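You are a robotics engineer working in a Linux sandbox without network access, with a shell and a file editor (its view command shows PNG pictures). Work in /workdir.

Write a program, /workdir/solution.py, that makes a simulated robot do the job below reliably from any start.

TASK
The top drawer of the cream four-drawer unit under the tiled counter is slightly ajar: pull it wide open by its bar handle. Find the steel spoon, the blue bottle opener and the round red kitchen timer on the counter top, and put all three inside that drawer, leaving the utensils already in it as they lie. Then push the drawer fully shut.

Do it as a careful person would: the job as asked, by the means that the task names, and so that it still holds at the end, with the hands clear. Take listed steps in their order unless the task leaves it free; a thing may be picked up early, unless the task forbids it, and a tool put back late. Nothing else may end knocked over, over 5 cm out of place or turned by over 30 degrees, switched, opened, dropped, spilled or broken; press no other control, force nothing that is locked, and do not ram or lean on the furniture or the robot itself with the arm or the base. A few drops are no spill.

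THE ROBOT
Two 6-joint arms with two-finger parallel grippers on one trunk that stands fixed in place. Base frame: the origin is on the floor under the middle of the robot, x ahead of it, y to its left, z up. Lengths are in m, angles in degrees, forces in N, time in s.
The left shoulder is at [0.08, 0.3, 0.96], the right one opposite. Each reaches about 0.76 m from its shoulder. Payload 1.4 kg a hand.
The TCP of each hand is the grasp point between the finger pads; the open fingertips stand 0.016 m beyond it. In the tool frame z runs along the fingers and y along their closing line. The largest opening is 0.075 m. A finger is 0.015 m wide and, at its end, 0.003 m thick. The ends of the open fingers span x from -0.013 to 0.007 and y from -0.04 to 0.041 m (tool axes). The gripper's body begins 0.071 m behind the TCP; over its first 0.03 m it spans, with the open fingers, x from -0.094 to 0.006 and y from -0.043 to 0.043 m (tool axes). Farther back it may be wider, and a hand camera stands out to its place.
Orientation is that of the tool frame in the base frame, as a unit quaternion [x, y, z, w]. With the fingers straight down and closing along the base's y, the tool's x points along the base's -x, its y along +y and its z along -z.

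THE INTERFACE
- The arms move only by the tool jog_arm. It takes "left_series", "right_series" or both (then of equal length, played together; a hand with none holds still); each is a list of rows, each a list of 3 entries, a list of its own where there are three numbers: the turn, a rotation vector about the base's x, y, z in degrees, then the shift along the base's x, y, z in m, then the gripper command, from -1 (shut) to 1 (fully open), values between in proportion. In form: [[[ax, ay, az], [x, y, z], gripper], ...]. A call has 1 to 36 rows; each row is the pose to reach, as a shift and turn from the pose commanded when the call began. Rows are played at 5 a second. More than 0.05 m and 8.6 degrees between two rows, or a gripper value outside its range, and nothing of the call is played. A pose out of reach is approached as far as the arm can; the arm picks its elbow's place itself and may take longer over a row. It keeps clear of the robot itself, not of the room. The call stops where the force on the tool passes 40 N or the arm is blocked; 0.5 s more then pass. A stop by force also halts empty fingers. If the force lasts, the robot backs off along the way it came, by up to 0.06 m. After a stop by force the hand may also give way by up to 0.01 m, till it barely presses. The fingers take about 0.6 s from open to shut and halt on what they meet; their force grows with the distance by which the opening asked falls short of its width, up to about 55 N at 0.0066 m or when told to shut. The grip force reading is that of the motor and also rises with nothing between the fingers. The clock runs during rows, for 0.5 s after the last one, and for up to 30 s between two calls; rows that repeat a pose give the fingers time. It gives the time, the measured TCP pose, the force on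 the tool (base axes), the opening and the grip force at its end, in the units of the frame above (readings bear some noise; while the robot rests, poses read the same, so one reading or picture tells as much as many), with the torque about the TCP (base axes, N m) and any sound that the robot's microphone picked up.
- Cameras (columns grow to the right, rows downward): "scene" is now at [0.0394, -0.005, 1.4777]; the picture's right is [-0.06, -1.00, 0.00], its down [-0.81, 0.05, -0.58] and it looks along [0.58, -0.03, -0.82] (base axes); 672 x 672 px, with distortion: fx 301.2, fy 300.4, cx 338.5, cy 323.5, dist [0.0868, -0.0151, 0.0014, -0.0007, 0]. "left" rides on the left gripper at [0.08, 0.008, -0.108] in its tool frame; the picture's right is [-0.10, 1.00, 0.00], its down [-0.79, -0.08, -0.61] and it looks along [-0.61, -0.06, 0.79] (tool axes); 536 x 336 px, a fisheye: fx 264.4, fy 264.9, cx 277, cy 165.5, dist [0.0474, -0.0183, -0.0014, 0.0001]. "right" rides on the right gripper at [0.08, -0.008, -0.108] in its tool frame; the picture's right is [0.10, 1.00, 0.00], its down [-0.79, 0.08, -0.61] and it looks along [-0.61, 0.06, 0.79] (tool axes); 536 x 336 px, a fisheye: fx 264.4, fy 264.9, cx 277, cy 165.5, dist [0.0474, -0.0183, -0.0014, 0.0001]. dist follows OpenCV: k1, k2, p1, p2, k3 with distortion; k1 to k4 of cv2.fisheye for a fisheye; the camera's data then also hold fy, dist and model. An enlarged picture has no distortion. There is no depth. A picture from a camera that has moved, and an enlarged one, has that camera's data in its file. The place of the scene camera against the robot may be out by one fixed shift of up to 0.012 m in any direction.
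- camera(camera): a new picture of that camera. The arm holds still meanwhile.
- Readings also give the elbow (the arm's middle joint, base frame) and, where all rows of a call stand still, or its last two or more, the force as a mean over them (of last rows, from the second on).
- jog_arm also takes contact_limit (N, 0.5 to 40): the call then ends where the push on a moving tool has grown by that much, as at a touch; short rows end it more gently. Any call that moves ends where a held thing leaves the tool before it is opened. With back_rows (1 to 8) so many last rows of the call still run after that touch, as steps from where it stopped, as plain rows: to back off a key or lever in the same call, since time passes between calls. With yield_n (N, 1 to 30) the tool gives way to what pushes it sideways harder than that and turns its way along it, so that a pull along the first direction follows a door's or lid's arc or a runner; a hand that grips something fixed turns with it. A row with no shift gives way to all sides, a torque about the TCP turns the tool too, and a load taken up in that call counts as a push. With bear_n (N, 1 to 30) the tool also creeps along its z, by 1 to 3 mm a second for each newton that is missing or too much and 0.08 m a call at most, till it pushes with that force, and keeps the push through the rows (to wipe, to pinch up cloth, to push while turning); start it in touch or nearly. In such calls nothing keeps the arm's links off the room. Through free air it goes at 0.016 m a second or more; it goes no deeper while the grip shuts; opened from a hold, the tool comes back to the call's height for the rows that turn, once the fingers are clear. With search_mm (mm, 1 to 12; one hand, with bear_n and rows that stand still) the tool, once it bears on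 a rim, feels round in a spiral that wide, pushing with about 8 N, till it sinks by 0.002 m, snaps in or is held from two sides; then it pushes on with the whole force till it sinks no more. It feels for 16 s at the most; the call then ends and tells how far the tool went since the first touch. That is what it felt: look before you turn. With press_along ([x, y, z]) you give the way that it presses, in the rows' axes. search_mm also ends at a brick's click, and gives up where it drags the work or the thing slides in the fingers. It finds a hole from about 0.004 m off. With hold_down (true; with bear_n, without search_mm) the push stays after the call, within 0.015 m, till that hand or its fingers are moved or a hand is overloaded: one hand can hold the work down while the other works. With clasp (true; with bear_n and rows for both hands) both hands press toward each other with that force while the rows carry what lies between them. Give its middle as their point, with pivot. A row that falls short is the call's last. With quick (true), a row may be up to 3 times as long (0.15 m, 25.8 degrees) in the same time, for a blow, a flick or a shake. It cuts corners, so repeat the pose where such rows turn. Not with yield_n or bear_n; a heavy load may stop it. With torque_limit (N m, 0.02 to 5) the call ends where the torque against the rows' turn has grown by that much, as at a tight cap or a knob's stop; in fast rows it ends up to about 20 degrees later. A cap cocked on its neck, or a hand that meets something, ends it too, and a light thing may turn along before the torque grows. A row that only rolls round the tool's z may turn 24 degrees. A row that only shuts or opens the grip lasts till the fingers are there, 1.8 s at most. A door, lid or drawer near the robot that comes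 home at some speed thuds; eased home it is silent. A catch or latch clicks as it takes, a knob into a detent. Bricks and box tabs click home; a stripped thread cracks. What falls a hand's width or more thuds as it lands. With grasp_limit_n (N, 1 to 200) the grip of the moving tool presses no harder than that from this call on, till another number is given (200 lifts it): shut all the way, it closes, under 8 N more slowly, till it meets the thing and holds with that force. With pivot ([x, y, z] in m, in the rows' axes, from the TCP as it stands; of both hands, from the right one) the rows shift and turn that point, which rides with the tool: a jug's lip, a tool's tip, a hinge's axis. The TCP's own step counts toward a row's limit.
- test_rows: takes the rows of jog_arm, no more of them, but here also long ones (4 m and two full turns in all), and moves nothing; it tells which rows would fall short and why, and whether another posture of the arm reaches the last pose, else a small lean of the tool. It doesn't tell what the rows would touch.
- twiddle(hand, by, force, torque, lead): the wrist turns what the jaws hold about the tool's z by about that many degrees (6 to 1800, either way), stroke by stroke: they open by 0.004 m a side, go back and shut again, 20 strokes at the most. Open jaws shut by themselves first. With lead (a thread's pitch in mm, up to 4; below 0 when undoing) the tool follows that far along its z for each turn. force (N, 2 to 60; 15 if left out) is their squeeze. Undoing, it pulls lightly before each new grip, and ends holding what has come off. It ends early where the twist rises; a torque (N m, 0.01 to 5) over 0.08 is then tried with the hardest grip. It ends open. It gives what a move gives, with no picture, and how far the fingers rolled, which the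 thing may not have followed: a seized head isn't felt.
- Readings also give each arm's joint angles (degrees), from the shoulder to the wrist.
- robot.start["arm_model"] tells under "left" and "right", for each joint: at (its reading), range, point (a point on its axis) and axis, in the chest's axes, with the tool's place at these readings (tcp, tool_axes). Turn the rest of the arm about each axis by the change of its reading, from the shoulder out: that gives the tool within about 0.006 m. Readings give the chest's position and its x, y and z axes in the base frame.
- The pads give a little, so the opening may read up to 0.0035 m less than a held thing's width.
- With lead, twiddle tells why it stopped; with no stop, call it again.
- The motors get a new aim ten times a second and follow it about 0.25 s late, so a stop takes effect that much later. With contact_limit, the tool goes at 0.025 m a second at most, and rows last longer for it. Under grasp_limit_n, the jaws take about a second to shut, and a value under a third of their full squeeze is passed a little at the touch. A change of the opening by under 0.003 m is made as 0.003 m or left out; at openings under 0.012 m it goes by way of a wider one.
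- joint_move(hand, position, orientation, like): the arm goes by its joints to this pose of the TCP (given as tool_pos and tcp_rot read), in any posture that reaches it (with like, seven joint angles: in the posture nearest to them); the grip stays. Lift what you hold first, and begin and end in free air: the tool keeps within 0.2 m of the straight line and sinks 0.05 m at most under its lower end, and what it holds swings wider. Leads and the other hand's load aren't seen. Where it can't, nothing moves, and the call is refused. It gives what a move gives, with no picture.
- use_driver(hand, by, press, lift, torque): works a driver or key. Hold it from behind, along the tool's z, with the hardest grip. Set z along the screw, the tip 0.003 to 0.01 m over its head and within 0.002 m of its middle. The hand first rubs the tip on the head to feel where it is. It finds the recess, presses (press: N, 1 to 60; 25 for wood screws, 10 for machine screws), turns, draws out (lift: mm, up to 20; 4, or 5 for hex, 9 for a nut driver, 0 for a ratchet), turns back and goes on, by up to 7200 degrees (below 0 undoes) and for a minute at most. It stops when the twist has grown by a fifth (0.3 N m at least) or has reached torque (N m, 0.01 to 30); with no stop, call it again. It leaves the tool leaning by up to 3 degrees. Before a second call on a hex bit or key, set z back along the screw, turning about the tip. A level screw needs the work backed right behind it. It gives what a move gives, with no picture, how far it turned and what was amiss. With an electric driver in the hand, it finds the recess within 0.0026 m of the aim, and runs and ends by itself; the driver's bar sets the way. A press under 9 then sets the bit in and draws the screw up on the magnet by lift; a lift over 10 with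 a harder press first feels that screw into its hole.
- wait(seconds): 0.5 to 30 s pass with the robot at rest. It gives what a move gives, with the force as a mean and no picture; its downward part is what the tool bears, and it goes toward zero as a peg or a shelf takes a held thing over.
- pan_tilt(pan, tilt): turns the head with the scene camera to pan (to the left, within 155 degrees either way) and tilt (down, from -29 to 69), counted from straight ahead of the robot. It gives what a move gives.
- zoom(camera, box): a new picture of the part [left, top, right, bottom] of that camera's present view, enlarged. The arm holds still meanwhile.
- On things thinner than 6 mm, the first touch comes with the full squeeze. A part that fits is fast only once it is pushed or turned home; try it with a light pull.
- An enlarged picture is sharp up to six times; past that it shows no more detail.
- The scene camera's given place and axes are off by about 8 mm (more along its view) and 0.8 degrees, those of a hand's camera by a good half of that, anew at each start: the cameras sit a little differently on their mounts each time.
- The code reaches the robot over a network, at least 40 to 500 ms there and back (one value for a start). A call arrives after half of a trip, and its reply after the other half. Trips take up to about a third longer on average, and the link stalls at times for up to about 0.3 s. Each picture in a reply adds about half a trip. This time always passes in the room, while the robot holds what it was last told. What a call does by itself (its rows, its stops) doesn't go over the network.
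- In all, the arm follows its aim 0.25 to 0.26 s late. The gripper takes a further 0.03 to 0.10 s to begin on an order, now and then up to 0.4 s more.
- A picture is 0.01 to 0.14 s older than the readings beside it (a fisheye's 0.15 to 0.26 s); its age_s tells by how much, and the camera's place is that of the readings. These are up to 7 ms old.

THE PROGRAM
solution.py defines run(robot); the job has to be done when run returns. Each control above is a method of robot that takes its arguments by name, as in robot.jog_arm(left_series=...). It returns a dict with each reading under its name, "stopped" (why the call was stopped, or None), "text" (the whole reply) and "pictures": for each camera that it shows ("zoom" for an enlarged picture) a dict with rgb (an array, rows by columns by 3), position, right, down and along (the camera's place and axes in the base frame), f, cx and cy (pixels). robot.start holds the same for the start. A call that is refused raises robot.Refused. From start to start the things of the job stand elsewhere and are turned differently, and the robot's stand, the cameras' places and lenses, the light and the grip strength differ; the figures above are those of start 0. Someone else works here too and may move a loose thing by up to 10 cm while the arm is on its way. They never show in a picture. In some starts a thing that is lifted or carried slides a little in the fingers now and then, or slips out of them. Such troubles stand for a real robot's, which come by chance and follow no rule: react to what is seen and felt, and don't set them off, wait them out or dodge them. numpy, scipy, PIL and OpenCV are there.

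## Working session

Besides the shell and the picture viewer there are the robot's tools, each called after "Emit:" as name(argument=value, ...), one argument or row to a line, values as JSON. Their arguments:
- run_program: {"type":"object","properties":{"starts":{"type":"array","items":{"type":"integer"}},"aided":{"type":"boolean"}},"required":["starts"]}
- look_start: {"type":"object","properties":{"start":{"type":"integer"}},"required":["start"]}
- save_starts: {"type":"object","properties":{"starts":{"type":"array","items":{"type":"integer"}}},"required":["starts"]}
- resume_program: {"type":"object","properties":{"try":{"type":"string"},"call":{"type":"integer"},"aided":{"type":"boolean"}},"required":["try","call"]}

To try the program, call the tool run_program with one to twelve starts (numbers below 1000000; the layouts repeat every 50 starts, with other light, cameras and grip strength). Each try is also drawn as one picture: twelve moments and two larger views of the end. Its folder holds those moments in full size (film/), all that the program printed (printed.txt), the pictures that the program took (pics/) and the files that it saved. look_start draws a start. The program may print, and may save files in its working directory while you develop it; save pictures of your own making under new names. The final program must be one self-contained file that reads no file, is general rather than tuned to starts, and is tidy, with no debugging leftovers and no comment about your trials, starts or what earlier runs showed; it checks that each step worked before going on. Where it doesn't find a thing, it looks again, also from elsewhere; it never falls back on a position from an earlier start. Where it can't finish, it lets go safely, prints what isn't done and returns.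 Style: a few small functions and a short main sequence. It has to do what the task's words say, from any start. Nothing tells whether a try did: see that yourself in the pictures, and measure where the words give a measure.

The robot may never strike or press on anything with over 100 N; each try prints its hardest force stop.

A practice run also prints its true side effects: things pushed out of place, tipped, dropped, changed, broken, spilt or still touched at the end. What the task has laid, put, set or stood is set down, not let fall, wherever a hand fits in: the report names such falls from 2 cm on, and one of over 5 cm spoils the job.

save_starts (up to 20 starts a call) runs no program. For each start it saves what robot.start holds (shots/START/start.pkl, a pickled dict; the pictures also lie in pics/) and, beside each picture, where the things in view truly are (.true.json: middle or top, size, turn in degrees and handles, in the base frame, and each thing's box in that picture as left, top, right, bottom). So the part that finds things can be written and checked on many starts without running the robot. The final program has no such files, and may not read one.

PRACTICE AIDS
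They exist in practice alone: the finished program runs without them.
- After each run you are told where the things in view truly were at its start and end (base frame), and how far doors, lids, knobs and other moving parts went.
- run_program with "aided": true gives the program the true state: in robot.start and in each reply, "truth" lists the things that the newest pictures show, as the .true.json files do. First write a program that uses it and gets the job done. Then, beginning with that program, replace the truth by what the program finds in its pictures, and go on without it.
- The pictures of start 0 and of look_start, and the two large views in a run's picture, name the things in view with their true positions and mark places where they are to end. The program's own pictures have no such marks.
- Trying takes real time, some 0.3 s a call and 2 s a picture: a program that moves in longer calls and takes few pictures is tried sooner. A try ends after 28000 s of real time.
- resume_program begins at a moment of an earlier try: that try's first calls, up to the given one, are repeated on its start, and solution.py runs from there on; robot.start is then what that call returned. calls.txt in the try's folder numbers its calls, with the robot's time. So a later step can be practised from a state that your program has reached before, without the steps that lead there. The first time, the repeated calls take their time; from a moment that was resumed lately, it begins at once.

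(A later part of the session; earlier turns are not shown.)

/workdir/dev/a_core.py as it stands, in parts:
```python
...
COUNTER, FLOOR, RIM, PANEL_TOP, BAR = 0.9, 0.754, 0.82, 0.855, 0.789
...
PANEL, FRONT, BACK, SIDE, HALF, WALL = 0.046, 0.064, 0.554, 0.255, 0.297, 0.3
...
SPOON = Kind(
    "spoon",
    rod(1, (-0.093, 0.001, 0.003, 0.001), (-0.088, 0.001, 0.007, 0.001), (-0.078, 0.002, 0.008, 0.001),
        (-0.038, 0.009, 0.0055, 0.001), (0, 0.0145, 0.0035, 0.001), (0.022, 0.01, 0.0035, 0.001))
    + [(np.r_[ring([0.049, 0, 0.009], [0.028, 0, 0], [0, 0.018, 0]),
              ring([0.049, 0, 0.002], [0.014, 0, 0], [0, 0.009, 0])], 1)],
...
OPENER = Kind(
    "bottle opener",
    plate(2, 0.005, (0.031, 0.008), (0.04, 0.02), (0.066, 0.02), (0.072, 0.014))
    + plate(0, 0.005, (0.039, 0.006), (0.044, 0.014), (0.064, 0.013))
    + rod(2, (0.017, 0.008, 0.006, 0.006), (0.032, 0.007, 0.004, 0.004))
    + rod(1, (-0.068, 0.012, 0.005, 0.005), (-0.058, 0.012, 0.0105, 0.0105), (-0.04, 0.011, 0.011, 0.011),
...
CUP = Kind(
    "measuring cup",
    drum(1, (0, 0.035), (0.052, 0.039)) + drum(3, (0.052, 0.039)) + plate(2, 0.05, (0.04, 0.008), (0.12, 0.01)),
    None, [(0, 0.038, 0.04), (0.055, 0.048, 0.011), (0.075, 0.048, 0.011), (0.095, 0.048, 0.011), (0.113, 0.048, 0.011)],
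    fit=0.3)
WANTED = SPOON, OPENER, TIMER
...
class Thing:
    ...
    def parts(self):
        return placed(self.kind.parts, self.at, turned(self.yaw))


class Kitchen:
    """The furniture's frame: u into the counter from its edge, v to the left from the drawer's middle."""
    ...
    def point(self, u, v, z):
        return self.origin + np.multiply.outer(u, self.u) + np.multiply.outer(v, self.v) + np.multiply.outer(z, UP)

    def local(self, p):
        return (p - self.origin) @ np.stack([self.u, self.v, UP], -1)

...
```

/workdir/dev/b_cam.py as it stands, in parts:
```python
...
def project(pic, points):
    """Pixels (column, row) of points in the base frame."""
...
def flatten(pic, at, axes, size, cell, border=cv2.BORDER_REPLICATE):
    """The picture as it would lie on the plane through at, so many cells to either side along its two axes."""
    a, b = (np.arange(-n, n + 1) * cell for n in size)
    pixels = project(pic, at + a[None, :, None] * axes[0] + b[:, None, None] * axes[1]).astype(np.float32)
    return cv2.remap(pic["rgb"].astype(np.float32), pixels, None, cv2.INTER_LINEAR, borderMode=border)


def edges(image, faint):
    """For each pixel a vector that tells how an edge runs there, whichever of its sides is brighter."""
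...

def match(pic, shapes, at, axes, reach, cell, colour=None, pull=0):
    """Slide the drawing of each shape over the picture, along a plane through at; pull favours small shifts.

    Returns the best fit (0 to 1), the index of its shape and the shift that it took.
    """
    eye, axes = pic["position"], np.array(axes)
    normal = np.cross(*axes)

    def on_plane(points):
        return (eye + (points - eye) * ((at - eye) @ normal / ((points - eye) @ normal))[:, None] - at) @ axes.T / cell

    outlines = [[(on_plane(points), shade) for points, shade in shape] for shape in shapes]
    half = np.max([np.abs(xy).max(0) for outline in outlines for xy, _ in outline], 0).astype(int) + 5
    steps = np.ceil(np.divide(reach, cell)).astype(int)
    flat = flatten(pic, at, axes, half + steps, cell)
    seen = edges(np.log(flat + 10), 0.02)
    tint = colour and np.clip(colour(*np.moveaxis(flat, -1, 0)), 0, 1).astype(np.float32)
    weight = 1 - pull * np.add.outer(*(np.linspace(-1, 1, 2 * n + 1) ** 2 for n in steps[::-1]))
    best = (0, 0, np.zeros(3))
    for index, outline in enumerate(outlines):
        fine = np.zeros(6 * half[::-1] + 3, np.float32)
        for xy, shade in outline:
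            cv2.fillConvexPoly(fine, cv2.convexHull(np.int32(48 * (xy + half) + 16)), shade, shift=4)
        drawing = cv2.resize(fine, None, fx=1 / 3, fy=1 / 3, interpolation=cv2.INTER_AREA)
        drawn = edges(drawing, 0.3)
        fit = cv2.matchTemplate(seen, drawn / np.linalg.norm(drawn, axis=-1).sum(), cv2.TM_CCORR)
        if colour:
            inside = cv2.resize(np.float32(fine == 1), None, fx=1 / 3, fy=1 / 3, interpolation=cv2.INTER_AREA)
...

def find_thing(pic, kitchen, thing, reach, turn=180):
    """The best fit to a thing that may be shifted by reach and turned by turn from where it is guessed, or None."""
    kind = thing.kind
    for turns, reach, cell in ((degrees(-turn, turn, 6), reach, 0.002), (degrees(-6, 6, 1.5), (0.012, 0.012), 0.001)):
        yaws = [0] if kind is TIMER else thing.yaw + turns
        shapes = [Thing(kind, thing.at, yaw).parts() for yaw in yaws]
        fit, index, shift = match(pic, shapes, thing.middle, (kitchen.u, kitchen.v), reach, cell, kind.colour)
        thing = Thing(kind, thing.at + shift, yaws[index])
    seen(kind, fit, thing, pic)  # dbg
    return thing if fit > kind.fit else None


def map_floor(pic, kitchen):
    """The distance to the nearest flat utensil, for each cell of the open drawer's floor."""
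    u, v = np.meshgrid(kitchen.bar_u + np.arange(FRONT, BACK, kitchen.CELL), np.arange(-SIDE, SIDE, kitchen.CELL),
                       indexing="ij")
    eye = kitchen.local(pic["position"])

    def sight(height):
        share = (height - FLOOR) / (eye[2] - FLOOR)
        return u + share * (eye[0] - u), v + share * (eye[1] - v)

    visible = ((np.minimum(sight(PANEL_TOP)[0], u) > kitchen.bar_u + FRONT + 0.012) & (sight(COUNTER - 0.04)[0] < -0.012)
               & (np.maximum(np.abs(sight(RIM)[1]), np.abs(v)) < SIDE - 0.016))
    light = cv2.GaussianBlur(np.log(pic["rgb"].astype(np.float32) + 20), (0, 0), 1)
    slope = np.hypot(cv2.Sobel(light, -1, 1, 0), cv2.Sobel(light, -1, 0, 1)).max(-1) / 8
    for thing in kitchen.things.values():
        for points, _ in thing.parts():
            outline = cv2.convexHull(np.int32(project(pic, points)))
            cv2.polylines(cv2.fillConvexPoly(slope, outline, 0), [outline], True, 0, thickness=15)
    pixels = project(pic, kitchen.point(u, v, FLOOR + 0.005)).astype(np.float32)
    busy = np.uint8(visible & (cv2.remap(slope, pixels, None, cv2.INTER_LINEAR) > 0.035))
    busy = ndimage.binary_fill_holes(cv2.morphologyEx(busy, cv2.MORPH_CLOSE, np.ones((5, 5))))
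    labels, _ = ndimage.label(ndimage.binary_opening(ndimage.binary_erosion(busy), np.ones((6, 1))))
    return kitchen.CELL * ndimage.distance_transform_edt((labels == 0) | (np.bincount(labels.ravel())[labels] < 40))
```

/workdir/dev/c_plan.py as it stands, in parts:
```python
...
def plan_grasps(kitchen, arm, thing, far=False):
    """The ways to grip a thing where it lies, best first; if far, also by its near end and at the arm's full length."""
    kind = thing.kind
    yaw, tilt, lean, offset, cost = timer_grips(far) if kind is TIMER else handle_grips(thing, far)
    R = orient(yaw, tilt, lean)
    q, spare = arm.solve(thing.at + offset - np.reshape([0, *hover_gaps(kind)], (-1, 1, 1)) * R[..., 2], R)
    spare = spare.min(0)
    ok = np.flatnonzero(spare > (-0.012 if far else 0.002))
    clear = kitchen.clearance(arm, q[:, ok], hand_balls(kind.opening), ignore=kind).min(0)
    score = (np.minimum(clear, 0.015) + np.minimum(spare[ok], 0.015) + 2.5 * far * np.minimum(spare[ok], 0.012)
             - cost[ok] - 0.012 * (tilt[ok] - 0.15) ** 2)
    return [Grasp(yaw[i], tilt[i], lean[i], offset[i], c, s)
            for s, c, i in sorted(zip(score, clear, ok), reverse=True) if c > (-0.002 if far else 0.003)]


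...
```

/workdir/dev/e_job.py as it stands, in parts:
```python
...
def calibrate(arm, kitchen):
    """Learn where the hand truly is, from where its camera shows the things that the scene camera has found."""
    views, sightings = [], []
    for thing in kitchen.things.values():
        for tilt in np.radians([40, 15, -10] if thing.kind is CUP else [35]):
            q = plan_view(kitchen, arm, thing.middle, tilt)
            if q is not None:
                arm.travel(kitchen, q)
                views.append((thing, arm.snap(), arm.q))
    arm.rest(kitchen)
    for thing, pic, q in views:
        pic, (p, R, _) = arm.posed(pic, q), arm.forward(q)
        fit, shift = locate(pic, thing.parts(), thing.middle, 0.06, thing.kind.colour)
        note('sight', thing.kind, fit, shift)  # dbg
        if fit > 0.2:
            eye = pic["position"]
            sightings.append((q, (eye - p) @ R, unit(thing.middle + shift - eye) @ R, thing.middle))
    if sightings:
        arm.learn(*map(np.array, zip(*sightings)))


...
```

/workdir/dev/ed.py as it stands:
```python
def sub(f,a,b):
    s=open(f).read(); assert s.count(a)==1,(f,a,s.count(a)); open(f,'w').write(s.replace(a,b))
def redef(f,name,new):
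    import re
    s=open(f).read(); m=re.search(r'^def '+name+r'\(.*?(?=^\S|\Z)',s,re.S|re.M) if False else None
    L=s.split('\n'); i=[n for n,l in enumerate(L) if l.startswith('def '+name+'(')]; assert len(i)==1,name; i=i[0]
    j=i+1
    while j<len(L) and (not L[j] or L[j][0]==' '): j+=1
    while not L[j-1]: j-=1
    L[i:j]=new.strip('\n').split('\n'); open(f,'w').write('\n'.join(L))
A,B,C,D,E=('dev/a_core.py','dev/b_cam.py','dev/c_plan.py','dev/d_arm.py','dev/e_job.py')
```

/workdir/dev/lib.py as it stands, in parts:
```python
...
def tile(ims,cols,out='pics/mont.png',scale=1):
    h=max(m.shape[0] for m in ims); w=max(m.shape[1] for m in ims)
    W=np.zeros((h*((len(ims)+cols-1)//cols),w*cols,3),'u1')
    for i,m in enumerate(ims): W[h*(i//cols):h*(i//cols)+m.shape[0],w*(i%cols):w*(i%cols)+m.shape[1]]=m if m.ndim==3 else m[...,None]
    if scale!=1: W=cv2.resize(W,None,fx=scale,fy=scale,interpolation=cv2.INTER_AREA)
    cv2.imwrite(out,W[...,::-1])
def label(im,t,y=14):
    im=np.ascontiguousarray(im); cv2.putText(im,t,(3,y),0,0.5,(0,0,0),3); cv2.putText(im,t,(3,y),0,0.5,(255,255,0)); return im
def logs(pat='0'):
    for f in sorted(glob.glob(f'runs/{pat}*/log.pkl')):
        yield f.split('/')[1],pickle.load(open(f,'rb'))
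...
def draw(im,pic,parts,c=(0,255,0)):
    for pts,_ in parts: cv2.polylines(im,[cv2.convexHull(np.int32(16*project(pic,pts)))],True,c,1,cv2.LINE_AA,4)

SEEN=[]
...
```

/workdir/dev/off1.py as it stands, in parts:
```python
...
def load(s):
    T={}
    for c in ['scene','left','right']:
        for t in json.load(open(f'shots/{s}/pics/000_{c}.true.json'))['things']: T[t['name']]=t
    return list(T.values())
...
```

```bash
cd /workdir && grep -l "held thing left" runs/*/notes.txt | while read f; do echo $f $(grep -B2 "held thing left" $f | cut -c1-60 | tr '\n' '|'); done | cut -c1-260 | tail -20; cat > dev/t26.py <<'EOF'
# phantom fits: wanted kinds in the untouched drawer, and on the counter after they are gone
exec(open('dev/lib.py').read())
import os
for name,L in list(logs('032'))+list(logs('033')):
    st=sorted(glob.glob(f'runs/{name}/state*.pkl'),key=lambda f:int(re.findall(r'state(\d+)',f)[0]))
    if not st: continue
    s=pickle.load(open(st[0],'rb')); k=Kitchen(*s['k'][:3])
    n0=int(re.findall(r'state(\d+)',st[0])[0]); n1=int(re.findall(r'state(\d+)',st[-1])[0])
    Z={e['n']:e['pic'] for e in L if e['tag']=='zoom'}
    depth=-k.bar_u-FRONT; SEEN.clear()
    for kind in WANTED: find_thing(Z[n0],k,Thing(kind,k.point(-depth/2,0,FLOOR),0),(depth/2,SIDE))
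    for kind in (SPOON,OPENER): find_thing(Z[n1-1],k,Thing(kind,k.point(0.17,-0.35,COUNTER),0),(0.17,0.31))
    print(name,' '.join(f'{n[:2]} {f:.2f}{k.local(t.at)[:2].round(2)}' for n,f,t in SEEN),flush=True)
EOF
python dev/t26.py
```

```text
runs/019_start51/notes.txt 90 grip bottl 0.017 [-4,2,-7] -0.002|91 route right bottl 0.014|92 STOP jog_arm stopped in row 1 (right hand): the held thin|
runs/020_start55/notes.txt 174 hand left 0.127 [10,0,-18]|178 bar grip 0.234 [11,-10,5] 0.011 [-3,-10,2]|180 STOP jog_arm stopped in row 1 (left hand): the held thin|
runs/022_start67/notes.txt 55 touch -0.000 [4,-1,6]|56 grip spoon 0.007 [-1,-2,2] -0.002|57 STOP jog_arm stopped in row 4 (right hand): the held thin|
runs/028_start10/notes.txt 12 hand left 0.262 [0,4,-12]|16 bar grip 0.202 [15,-13,8] 0.011 [-2,-14,3]|17 STOP jog_arm stopped in row 3 (left hand): the held thing|
runs/028_start187/notes.txt 115 touch -0.007 [9,1,2]|117 touch -0.006 [4,0,3]|118 STOP jog_arm stopped in row 1 (right hand): the held thi|
runs/033_start81/notes.txt 122 grip timer 0.061 [3,1,4] -0.005|123 route right timer 0.015|124 STOP jog_arm stopped in row 13 (right hand): the held th|
runs/033_start82/notes.txt 165 grip timer 0.057 [-2,1,1] 0.002|166 route right timer 0.006|167 STOP jog_arm stopped in row 3 (right hand): the held thi|
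032_start68 sp 0.55[-0.23  0.17] bo 0.00[-0.19  0.  ] ti 0.03[-0.08 -0.03] sp 0.36[ 0.25 -0.59] bo 0.00[ 0.17 -0.35]
032_start69 sp 0.51[-0.04 -0.24] bo 0.00[-0.19 -0.  ] ti 0.02[-0.08 -0.02] sp 0.38[ 0.32 -0.4 ] bo 0.00[ 0.17 -0.35]
032_start71 sp 0.53[-0.21  0.17] bo 0.00[-0.18 -0.  ] ti 0.03[-0.06 -0.03] sp 0.42[ 0.33 -0.39] bo 0.00[ 0.17 -0.35]
032_start72 sp 0.52[-0.22  0.17] bo 0.00[-0.19  0.  ] ti 0.04[-0.07 -0.03] sp 0.37[ 0.23 -0.58] bo 0.00[ 0.17 -0.35]
032_start73 sp 0.52[-0.04 -0.24] bo 0.00[-0.19 -0.  ] ti 0.02[-0.08 -0.03] sp 0.38[ 0.32 -0.39] bo 0.00[ 0.17 -0.35]
032_start74 sp 0.54[-0.02 -0.25] bo 0.00[-0.19 -0.  ] ti 0.03[-0.07 -0.03] sp 0.38[ 0.33 -0.4 ] bo 0.00[ 0.17 -0.35]
032_start75 sp 0.51[-0.16  0.06] bo 0.00[-0.19  0.  ] ti 0.03[-0.08 -0.03] sp 0.38[ 0.32 -0.41] bo 0.00[ 0.17 -0.35]
032_start76 sp 0.52[-0.04 -0.23] bo 0.00[-0.2 -0. ] ti 0.03[-0.09 -0.03] sp 0.38[ 0.32 -0.38] bo 0.00[ 0.17 -0.35]
032_start77 sp 0.58[-0.22  0.18] bo 0.00[-0.19  0.  ] ti 0.02[-0.06 -0.01] sp 0.41[ 0.34 -0.39] bo 0.00[ 0.17 -0.35]
033_start70 sp 0.56[-0.1   0.16] bo 0.00[-0.13  0.  ] ti 0.00[-0.05 -0.04] sp 0.47[ 0.09 -0.58] bo 0.00[ 0.32 -0.62]
033_start78 sp 0.53[-0.21  0.17] bo 0.00[-0.18 -0.  ] ti 0.03[-0.06 -0.02] sp 0.41[ 0.31 -0.39] bo 0.00[ 0.17 -0.35]
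033_start79 sp 0.56[-0.23  0.18] bo 0.00[-0.2 -0. ] ti 0.03[-0.09 -0.03] sp 0.38[ 0.3  -0.38] bo 0.00[ 0.17 -0.35]
033_start80 sp 0.56[-0.17  0.06] bo 0.00[-0.2 -0. ] ti 0.02[-0.08 -0.03] sp 0.37[ 0.25 -0.6 ] bo 0.00[ 0.33 -0.63]
033_start81 sp 0.58[-0.25  0.18] bo 0.00[-0.21 -0.  ] ti 0.03[-0.1  -0.02] sp 0.41[ 0.34 -0.4 ] bo 0.00[ 0.17 -0.35]
033_start82 sp 0.61[-0.15  0.17] bo 0.00[-0.15  0.  ] ti 0.05[-0.   -0.01] sp 0.38[ 0.32 -0.4 ] bo 0.00[ 0.17 -0.35]
033_start83 sp 0.53[-0.15 -0.26] bo 0.00[-0.18 -0.  ] ti 0.02[-0.05 -0.02] sp 0.42[ 0.32 -0.39] bo 0.00[ 0.33 -0.62]
033_start84 sp 0.57[-0.22  0.17] bo 0.00[-0.19 -0.  ] ti 0.03[-0.07 -0.02] sp 0.43[ 0.33 -0.4 ] bo 0.00[ 0.17 -0.35]
033_start85 sp 0.58[-0.03 -0.26] bo 0.00[-0.17 -0.  ] ti 0.03[-0.05 -0.03] sp 0.35[ 0.11 -0.65] bo 0.00[ 0.17 -0.35]
033_start86 sp 0.50[-0.21  0.16] bo 0.00[-0.18 -0.  ] ti 0.04[-0.07 -0.02] sp 0.54[ 0.07 -0.66] bo 0.00[ 0.35 -0.65]
```

```bash
cd /workdir && for k in spoon bottl timer; do echo $k $(grep -h -m1 "seen $k" runs/0{2[0-9],3[0-3]}*/notes.txt | awk '$1<12{print $4}' | sort | tr '\n' ' '); done
cat > /tmp/e2.py <<'EOF'
exec(open('dev/ed.py').read())
sub(B,'''def match(pic, shapes, at, axes, reach, cell, colour=None, pull=0):
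    """Slide the drawing of each shape over the picture, along a plane through at; pull favours small shifts.

    Returns''','''def match(pic, shapes, at, axes, reach, cell, colour=None, pull=0, bare=None):
    """Slide the drawing of each shape over the picture, along a plane through at.

    pull favours small shifts. Edges that the picture bare shows too don't count.
    Returns''')
sub(B,'''    seen = edges(np.log(flat + 10), 0.02)
''','''    seen = edges(np.log(flat + 10), 0.02)
    if bare:
        seen -= edges(np.log(flatten(bare, at, axes, half + steps, cell) + 10), 0.02)
''')
sub(B,"def find_thing(pic, kitchen, thing, reach, turn=180):","def find_thing(pic, kitchen, thing, reach, turn=180, bare=None):")
sub(B,"        fit, index, shift = match(pic, shapes, thing.middle, (kitchen.u, kitchen.v), reach, cell, kind.colour)",
"        fit, index, shift = match(pic, shapes, thing.middle, (kitchen.u, kitchen.v), reach, cell, kind.colour, bare=bare)")
sub(B,'''def map_floor(pic, kitchen):''','''def cover(pic, things):
    """A mask of the pixels that show these things, with a margin."""
    mask = np.zeros(pic["rgb"].shape[:2], np.uint8)
    for thing in things:
        for points, _ in thing.parts():
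            cv2.fillConvexPoly(mask, cv2.convexHull(np.int32(project(pic, points))), 1)
    return cv2.dilate(mask, cv2.getStructuringElement(cv2.MORPH_ELLIPSE, (15, 15)))


def without(pic, things):
    """The picture with these things painted out."""
    return {**pic, "rgb": cv2.inpaint(np.ascontiguousarray(pic["rgb"]), cover(pic, things), 5, cv2.INPAINT_TELEA)}


def map_floor(pic, kitchen):''')
sub(B,'''    for thing in kitchen.things.values():
        for points, _ in thing.parts():
            outline = cv2.convexHull(np.int32(project(pic, points)))
            cv2.polylines(cv2.fillConvexPoly(slope, outline, 0), [outline], True, 0, thickness=15)
''','''    slope *= 1 - cover(pic, kitchen.things.values())
''')
EOF
python /tmp/e2.py; cat > dev/t27.py <<'EOF'
exec(open('dev/lib.py').read())
KN={k.name:k for k in (*WANTED,CUP)}
for name,L in list(logs('032'))+list(logs('033')):
    st=sorted(glob.glob(f'runs/{name}/state*.pkl'),key=lambda f:int(re.findall(r'state(\d+)',f)[0]))
    if not st: continue
    s=pickle.load(open(st[0],'rb')); k=Kitchen(*s['k'][:3])
    s1=pickle.load(open(st[-1],'rb')); T1={n:Thing(KN[n],a,y) for n,a,y in s1['things']}
    n0=int(re.findall(r'state(\d+)',st[0])[0]); n1=int(re.findall(r'state(\d+)',st[-1])[0])
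    Z={e['n']:e['pic'] for e in L if e['tag']=='zoom'}; ns=sorted(Z)
    things=[Thing(KN[n],a,y) for n,a,y in s['things'] if a[2]>RIM]
    bc=without(Z[ns[1]],things); bf=Z[ns[3]]
    depth=-k.bar_u-FRONT; SEEN.clear()
    g=Thing(SPOON,k.point(-depth/2,0,FLOOR),0); gc=Thing(SPOON,k.point(0.17,-0.35,COUNTER),0)
    find_thing(Z[n0],k,g,(depth/2,SIDE),bare=bf)
    t=find_thing(Z[n1],k,g,(depth/2,SIDE),bare=bf)
    find_thing(Z[n0-1],k,gc,(0.17,0.31),bare=bc)
    find_thing(Z[n1-1],k,gc,(0.17,0.31),bare=bc)
    print(name,'drawer none/real, counter real/none',' '.join(f'{f:.2f}' for n,f,t in SEEN),((SEEN[1][2].at-T1['spoon'].at)*1e3).round(),flush=True)
EOF
python dev/t27.py
```

```text
spoon 0.488 0.533 0.544 0.548 0.548 0.552 0.568 0.575 0.581 0.583 0.584 0.587 0.587 0.588 0.592 0.595 0.597 0.597 0.609 0.610 0.620 0.636 0.646 0.647 0.652 0.657 0.658 0.659 0.665 0.674 0.674 0.682 0.691 0.692 0.696 0.696 0.698 0.702 0.702 0.702 0.706 0.713 0.714 0.721 0.722 0.749
bottl 0.165 0.303 0.318 0.322 0.326 0.328 0.366 0.371 0.371 0.373 0.373 0.374 0.376 0.378 0.384 0.387 0.397 0.398 0.404 0.405 0.406 0.406 0.410 0.419 0.423 0.427 0.429 0.429 0.429 0.433 0.434 0.435 0.443 0.446 0.446 0.453 0.455 0.457 0.458 0.459 0.471 0.471 0.479 0.484 0.484 0.494
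timer 0.494 0.498 0.517 0.517 0.519 0.522 0.525 0.528 0.531 0.535 0.537 0.538 0.538 0.539 0.547 0.550 0.551 0.553 0.553 0.555 0.558 0.558 0.559 0.562 0.563 0.563 0.564 0.564 0.567 0.568 0.570 0.572 0.577 0.582 0.583 0.584 0.584 0.584 0.594 0.595 0.607 0.607 0.609 0.614 0.615 0.630
032_start68 drawer none/real, counter real/none 0.05 0.80 0.60 0.37 [-0.  0.  0.]
032_start69 drawer none/real, counter real/none 0.05 0.65 0.69 0.25 [-0.  0.  0.]
032_start71 drawer none/real, counter real/none 0.03 0.62 0.65 0.38 [1. 7. 0.]
032_start72 drawer none/real, counter real/none 0.02 0.68 0.64 0.42 [-1. -1.  0.]
032_start73 drawer none/real, counter real/none 0.05 0.56 0.66 0.28 [ 0. -0.  0.]
032_start74 drawer none/real, counter real/none 0.03 0.50 0.44 0.38 [ 4. -2.  0.]
032_start75 drawer none/real, counter real/none 0.03 0.53 0.57 0.24 [-76. 271.   0.]
032_start76 drawer none/real, counter real/none 0.06 0.46 0.68 0.27 [-8. -1.  0.]
032_start77 drawer none/real, counter real/none 0.04 0.66 0.68 0.37 [ 0. -0.  0.]
033_start70 drawer none/real, counter real/none 0.05 0.61 0.52 0.52 [-0.  0.  0.]
033_start78 drawer none/real, counter real/none 0.04 0.78 0.47 0.24 [-0.  0.  0.]
033_start79 drawer none/real, counter real/none 0.03 0.46 0.64 0.31 [ 34. 100.   0.]
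033_start80 drawer none/real, counter real/none 0.02 0.66 0.66 0.37 [-0.  0.  0.]
033_start81 drawer none/real, counter real/none 0.04 0.73 0.56 0.35 [-2.  0.  0.]
033_start82 drawer none/real, counter real/none 0.07 0.50 0.55 0.28 [ 56. -85.   0.]
033_start83 drawer none/real, counter real/none 0.04 0.60 0.60 0.38 [-1. -0.  0.]
033_start84 drawer none/real, counter real/none 0.05 0.59 0.65 0.37 [1. 0. 0.]
033_start85 drawer none/real, counter real/none 0.06 0.76 0.66 0.34 [-0.  0.  0.]
033_start86 drawer none/real, counter real/none 0.11 0.64 0.65 0.41 [1. 1. 0.]
```

```bash
cd /workdir && cat > dev/t28.py <<'EOF'
exec(open('dev/lib.py').read())
KN={k.name:k for k in (*WANTED,CUP)}; ims=[]
for name,L in [x for p in ('032_start68','032_start72','033_start70','032_start75','033_start79','033_start82') for x in logs(p)]:
    st=sorted(glob.glob(f'runs/{name}/state*.pkl'),key=lambda f:int(re.findall(r'state(\d+)',f)[0]))
    s=pickle.load(open(st[0],'rb')); k=Kitchen(*s['k'][:3])
    n0=int(re.findall(r'state(\d+)',st[0])[0]); n1=int(re.findall(r'state(\d+)',st[-1])[0])
    Z={e['n']:e['pic'] for e in L if e['tag']=='zoom'}; ns=sorted(Z)
    things=[Thing(KN[n],a,y) for n,a,y in s['things'] if a[2]>RIM]
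    bc=without(Z[ns[1]],things); bf=Z[ns[3]]
    depth=-k.bar_u-FRONT; SEEN.clear()
    g=Thing(SPOON,k.point(-depth/2,0,FLOOR),0); gc=Thing(SPOON,k.point(0.17,-0.35,COUNTER),0)
    if len(ims)<3: pic=Z[n1-1]; find_thing(pic,k,gc,(0.17,0.31),bare=bc)
    else: pic=Z[n1]; find_thing(pic,k,g,(depth/2,SIDE),bare=bf)
    im=pic['rgb'].copy(); draw(im,pic,SEEN[0][2].parts()); ims.append(label(im,name+f' {SEEN[0][1]:.2f}'))
tile(ims,3,scale=0.8)
EOF
python dev/t28.py
```

```text
(no output)
```

View /workdir/pics/mont.png

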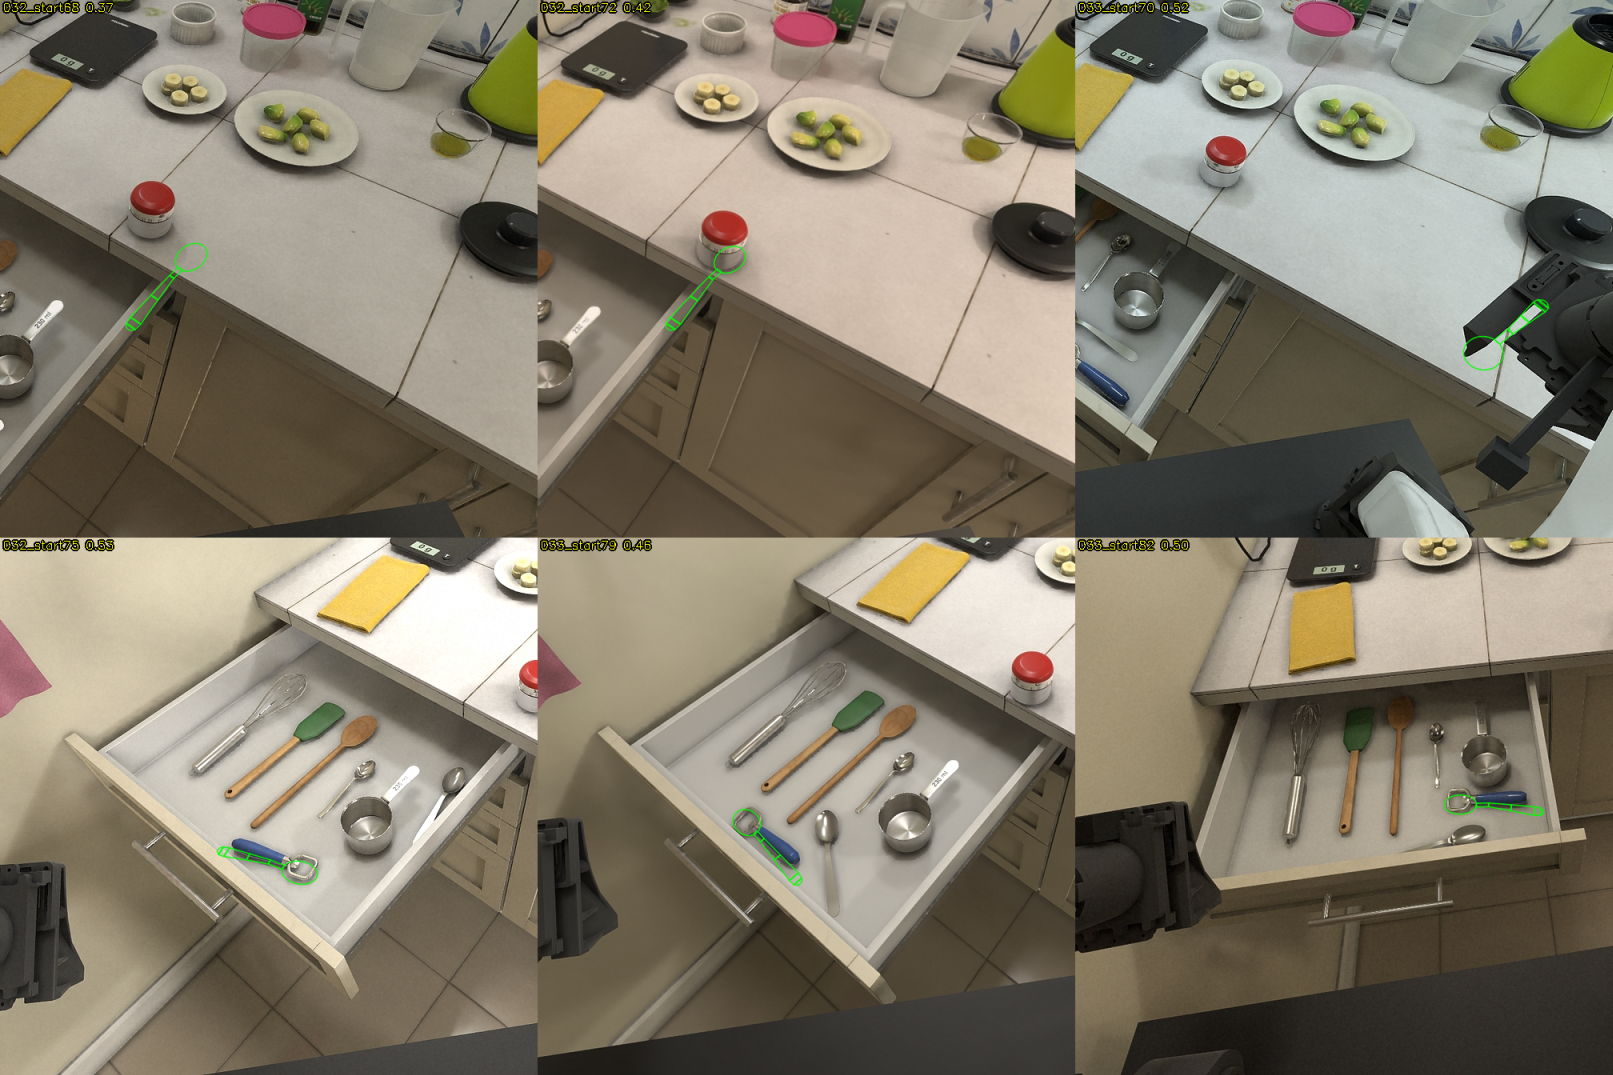

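```bash
cd /workdir && cat > /tmp/e3.py <<'EOF'
exec(open('dev/ed.py').read())
sub(B,'''    flat = flatten(pic, at, axes, half + steps, cell)
    seen = edges(np.log(flat + 10), 0.02)
    if bare:
        seen -= edges(np.log(flatten(bare, at, axes, half + steps, cell) + 10), 0.02)
    tint = colour and np.clip(colour(*np.moveaxis(flat, -1, 0)), 0, 1).astype(np.float32)
''','''    plane = at, axes, half + steps, cell
    seen = flat_edges(pic, plane) - (flat_edges(bare, plane) if bare else 0)
    tint = colour and np.clip(colour(*np.moveaxis(flatten(pic, *plane), -1, 0)), 0, 1).astype(np.float32)
''')
sub(B,'''def match(pic,''','''def masked(pic, things):
    """The picture with a mask over these things and over large dark shapes, such as the robot's own hand."""
    light = pic["rgb"].max(-1)
    labels, _ = ndimage.label(ndimage.binary_opening(light < 0.3 * np.percentile(light, 90), iterations=2))
    mask = np.uint8((labels > 0) & (np.bincount(labels.ravel())[labels] > 3000))
    for thing in things:
        for points, _ in thing.parts():
            cv2.fillConvexPoly(mask, cv2.convexHull(np.int32(project(pic, points))), 1)
    return {**pic, "mask": cv2.dilate(mask, cv2.getStructuringElement(cv2.MORPH_ELLIPSE, (15, 15)))}


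def flat_edges(pic, plane):
    """The edges of the flattened picture, but for those under its mask."""
    seen = edges(np.log(flatten(pic, *plane) + 10), 0.02)
    return seen * (1 - flatten({**pic, "rgb": pic["mask"]}, *plane))[..., None] if "mask" in pic else seen


def match(pic,''')
s=open(B).read(); i=s.index('def cover('); j=s.index('def map_floor('); open(B,'w').write(s[:i]+s[j:])
sub(B,'''    slope *= 1 - cover(pic, kitchen.things.values())
''','''    slope *= 1 - masked(pic, kitchen.things.values())["mask"]
''')
sub(B,'''    kind = thing.kind
    for turns, reach, cell''','''    kind = thing.kind
    pic = masked(pic, [other for other in kitchen.things.values() if other.kind is not kind])
    for turns, reach, cell''')
EOF
python /tmp/e3.py; cat > dev/t27.py <<'EOF'
exec(open('dev/lib.py').read())
KN={k.name:k for k in (*WANTED,CUP)}
for name,L in list(logs('032'))+list(logs('033')):
    st=sorted(glob.glob(f'runs/{name}/state*.pkl'),key=lambda f:int(re.findall(r'state(\d+)',f)[0]))
    if not st: continue
    s=pickle.load(open(st[0],'rb')); k=Kitchen(*s['k'][:3])
    s1=pickle.load(open(st[-1],'rb')); T1={KN[n]:Thing(KN[n],a,y) for n,a,y in s1['things']}
    T0={KN[n]:Thing(KN[n],a,y) for n,a,y in s['things']}
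    n0=int(re.findall(r'state(\d+)',st[0])[0]); n1=int(re.findall(r'state(\d+)',st[-1])[0])
    Z={e['n']:e['pic'] for e in L if e['tag']=='zoom'}; ns=sorted(Z)
    bc=masked(Z[n0-1],[t for t in T0.values() if t.at[2]>RIM]); bf=Z[ns[3]]
    depth=-k.bar_u-FRONT; SEEN.clear()
    g=Thing(SPOON,k.point(-depth/2,0,FLOOR),0); gc=Thing(SPOON,k.point(0.17,-0.35,COUNTER),0)
    k.things=T1
    t=find_thing(Z[n1],k,g,(depth/2,SIDE),bare=bf)
    find_thing(Z[n1-1],k,gc,(0.17,0.31),bare=bc)
    k.things=T0
    find_thing(Z[n0-1],k,gc,(0.17,0.31))
    k.things={**T0,'x':replace(T0[SPOON],kind=replace(SPOON))}
    find_thing(Z[ns[1]],k,gc,(0.17,0.31))
    k.things=T0; fr=map_floor(bf,k)
    print(name,'drawer real, counter none, first real, first runner-up',' '.join(f'{f:.2f}' for n,f,t in SEEN),((SEEN[0][2].at-T1[SPOON].at)*1e3).round(),k.local(SEEN[3][2].at).round(2),'map',(fr==0).sum(),(s['k'][3]==0).sum(),flush=True)
EOF
python dev/t27.py
```

```text
032_start68 drawer real, counter none, first real, first runner-up 0.80 0.14 0.55 0.38 [-0.  0.  0.] [ 0.32 -0.41  0.9 ] map 8785 8785
032_start69 drawer real, counter none, first real, first runner-up 0.65 0.12 0.68 0.43 [-0.  0.  0.] [ 0.32 -0.2   0.9 ] map 8972 8963
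032_start71 drawer real, counter none, first real, first runner-up 0.62 0.14 0.67 0.42 [1. 7. 0.] [ 0.33 -0.39  0.9 ] map 8923 8923
032_start72 drawer real, counter none, first real, first runner-up 0.68 0.18 0.60 0.40 [-1. -1.  0.] [ 0.32 -0.39  0.9 ] map 8261 8251
032_start73 drawer real, counter none, first real, first runner-up 0.56 0.13 0.65 0.39 [ 0. -0.  0.] [ 0.31 -0.39  0.9 ] map 9086 9073
032_start74 drawer real, counter none, first real, first runner-up 0.50 0.26 0.64 0.39 [ 4. -2.  0.] [ 0.33 -0.4   0.9 ] map 8893 8889
032_start75 drawer real, counter none, first real, first runner-up 0.59 0.06 0.57 0.37 [ 2. -1.  0.] [ 0.32 -0.41  0.9 ] map 8477 8464
032_start76 drawer real, counter none, first real, first runner-up 0.46 0.27 0.70 0.39 [-8. -1.  0.] [ 0.32 -0.4   0.9 ] map 9675 9657
032_start77 drawer real, counter none, first real, first runner-up 0.66 0.19 0.66 0.41 [ 0. -0.  0.] [ 0.34 -0.39  0.9 ] map 9740 9740
033_start70 drawer real, counter none, first real, first runner-up 0.61 0.20 0.71 0.66 [-0.  0.  0.] [ 0.09 -0.49  0.9 ] map 4237 6020
033_start78 drawer real, counter none, first real, first runner-up 0.78 0.25 0.57 0.40 [-0.  0.  0.] [ 0.32 -0.39  0.9 ] map 8895 8895
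033_start79 drawer real, counter none, first real, first runner-up 0.43 0.11 0.69 0.41 [1. 1. 0.] [ 0.33 -0.4   0.9 ] map 9004 9004
033_start80 drawer real, counter none, first real, first runner-up 0.66 0.15 0.69 0.36 [-0.  0.  0.] [ 0.32 -0.4   0.9 ] map 9380 9361
033_start81 drawer real, counter none, first real, first runner-up 0.73 0.08 0.54 0.40 [-2.  0.  0.] [ 0.34 -0.39  0.9 ] map 10400 10400
033_start82 drawer real, counter none, first real, first runner-up 0.38 0.29 0.56 0.40 [-0. -0.  0.] [ 0.32 -0.39  0.9 ] map 5632 9147
033_start83 drawer real, counter none, first real, first runner-up 0.60 0.15 0.66 0.42 [-1. -0.  0.] [ 0.32 -0.39  0.9 ] map 9114 9114
033_start84 drawer real, counter none, first real, first runner-up 0.59 0.09 0.74 0.41 [1. 0. 0.] [ 0.32 -0.39  0.9 ] map 9073 9680
033_start85 drawer real, counter none, first real, first runner-up 0.76 0.28 0.63 0.43 [-0.  0.  0.] [ 0.32 -0.4   0.9 ] map 8685 8685
033_start86 drawer real, counter none, first real, first runner-up 0.64 0.17 0.62 0.39 [1. 1. 0.] [ 0.33 -0.4   0.9 ] map 8573 8573
```

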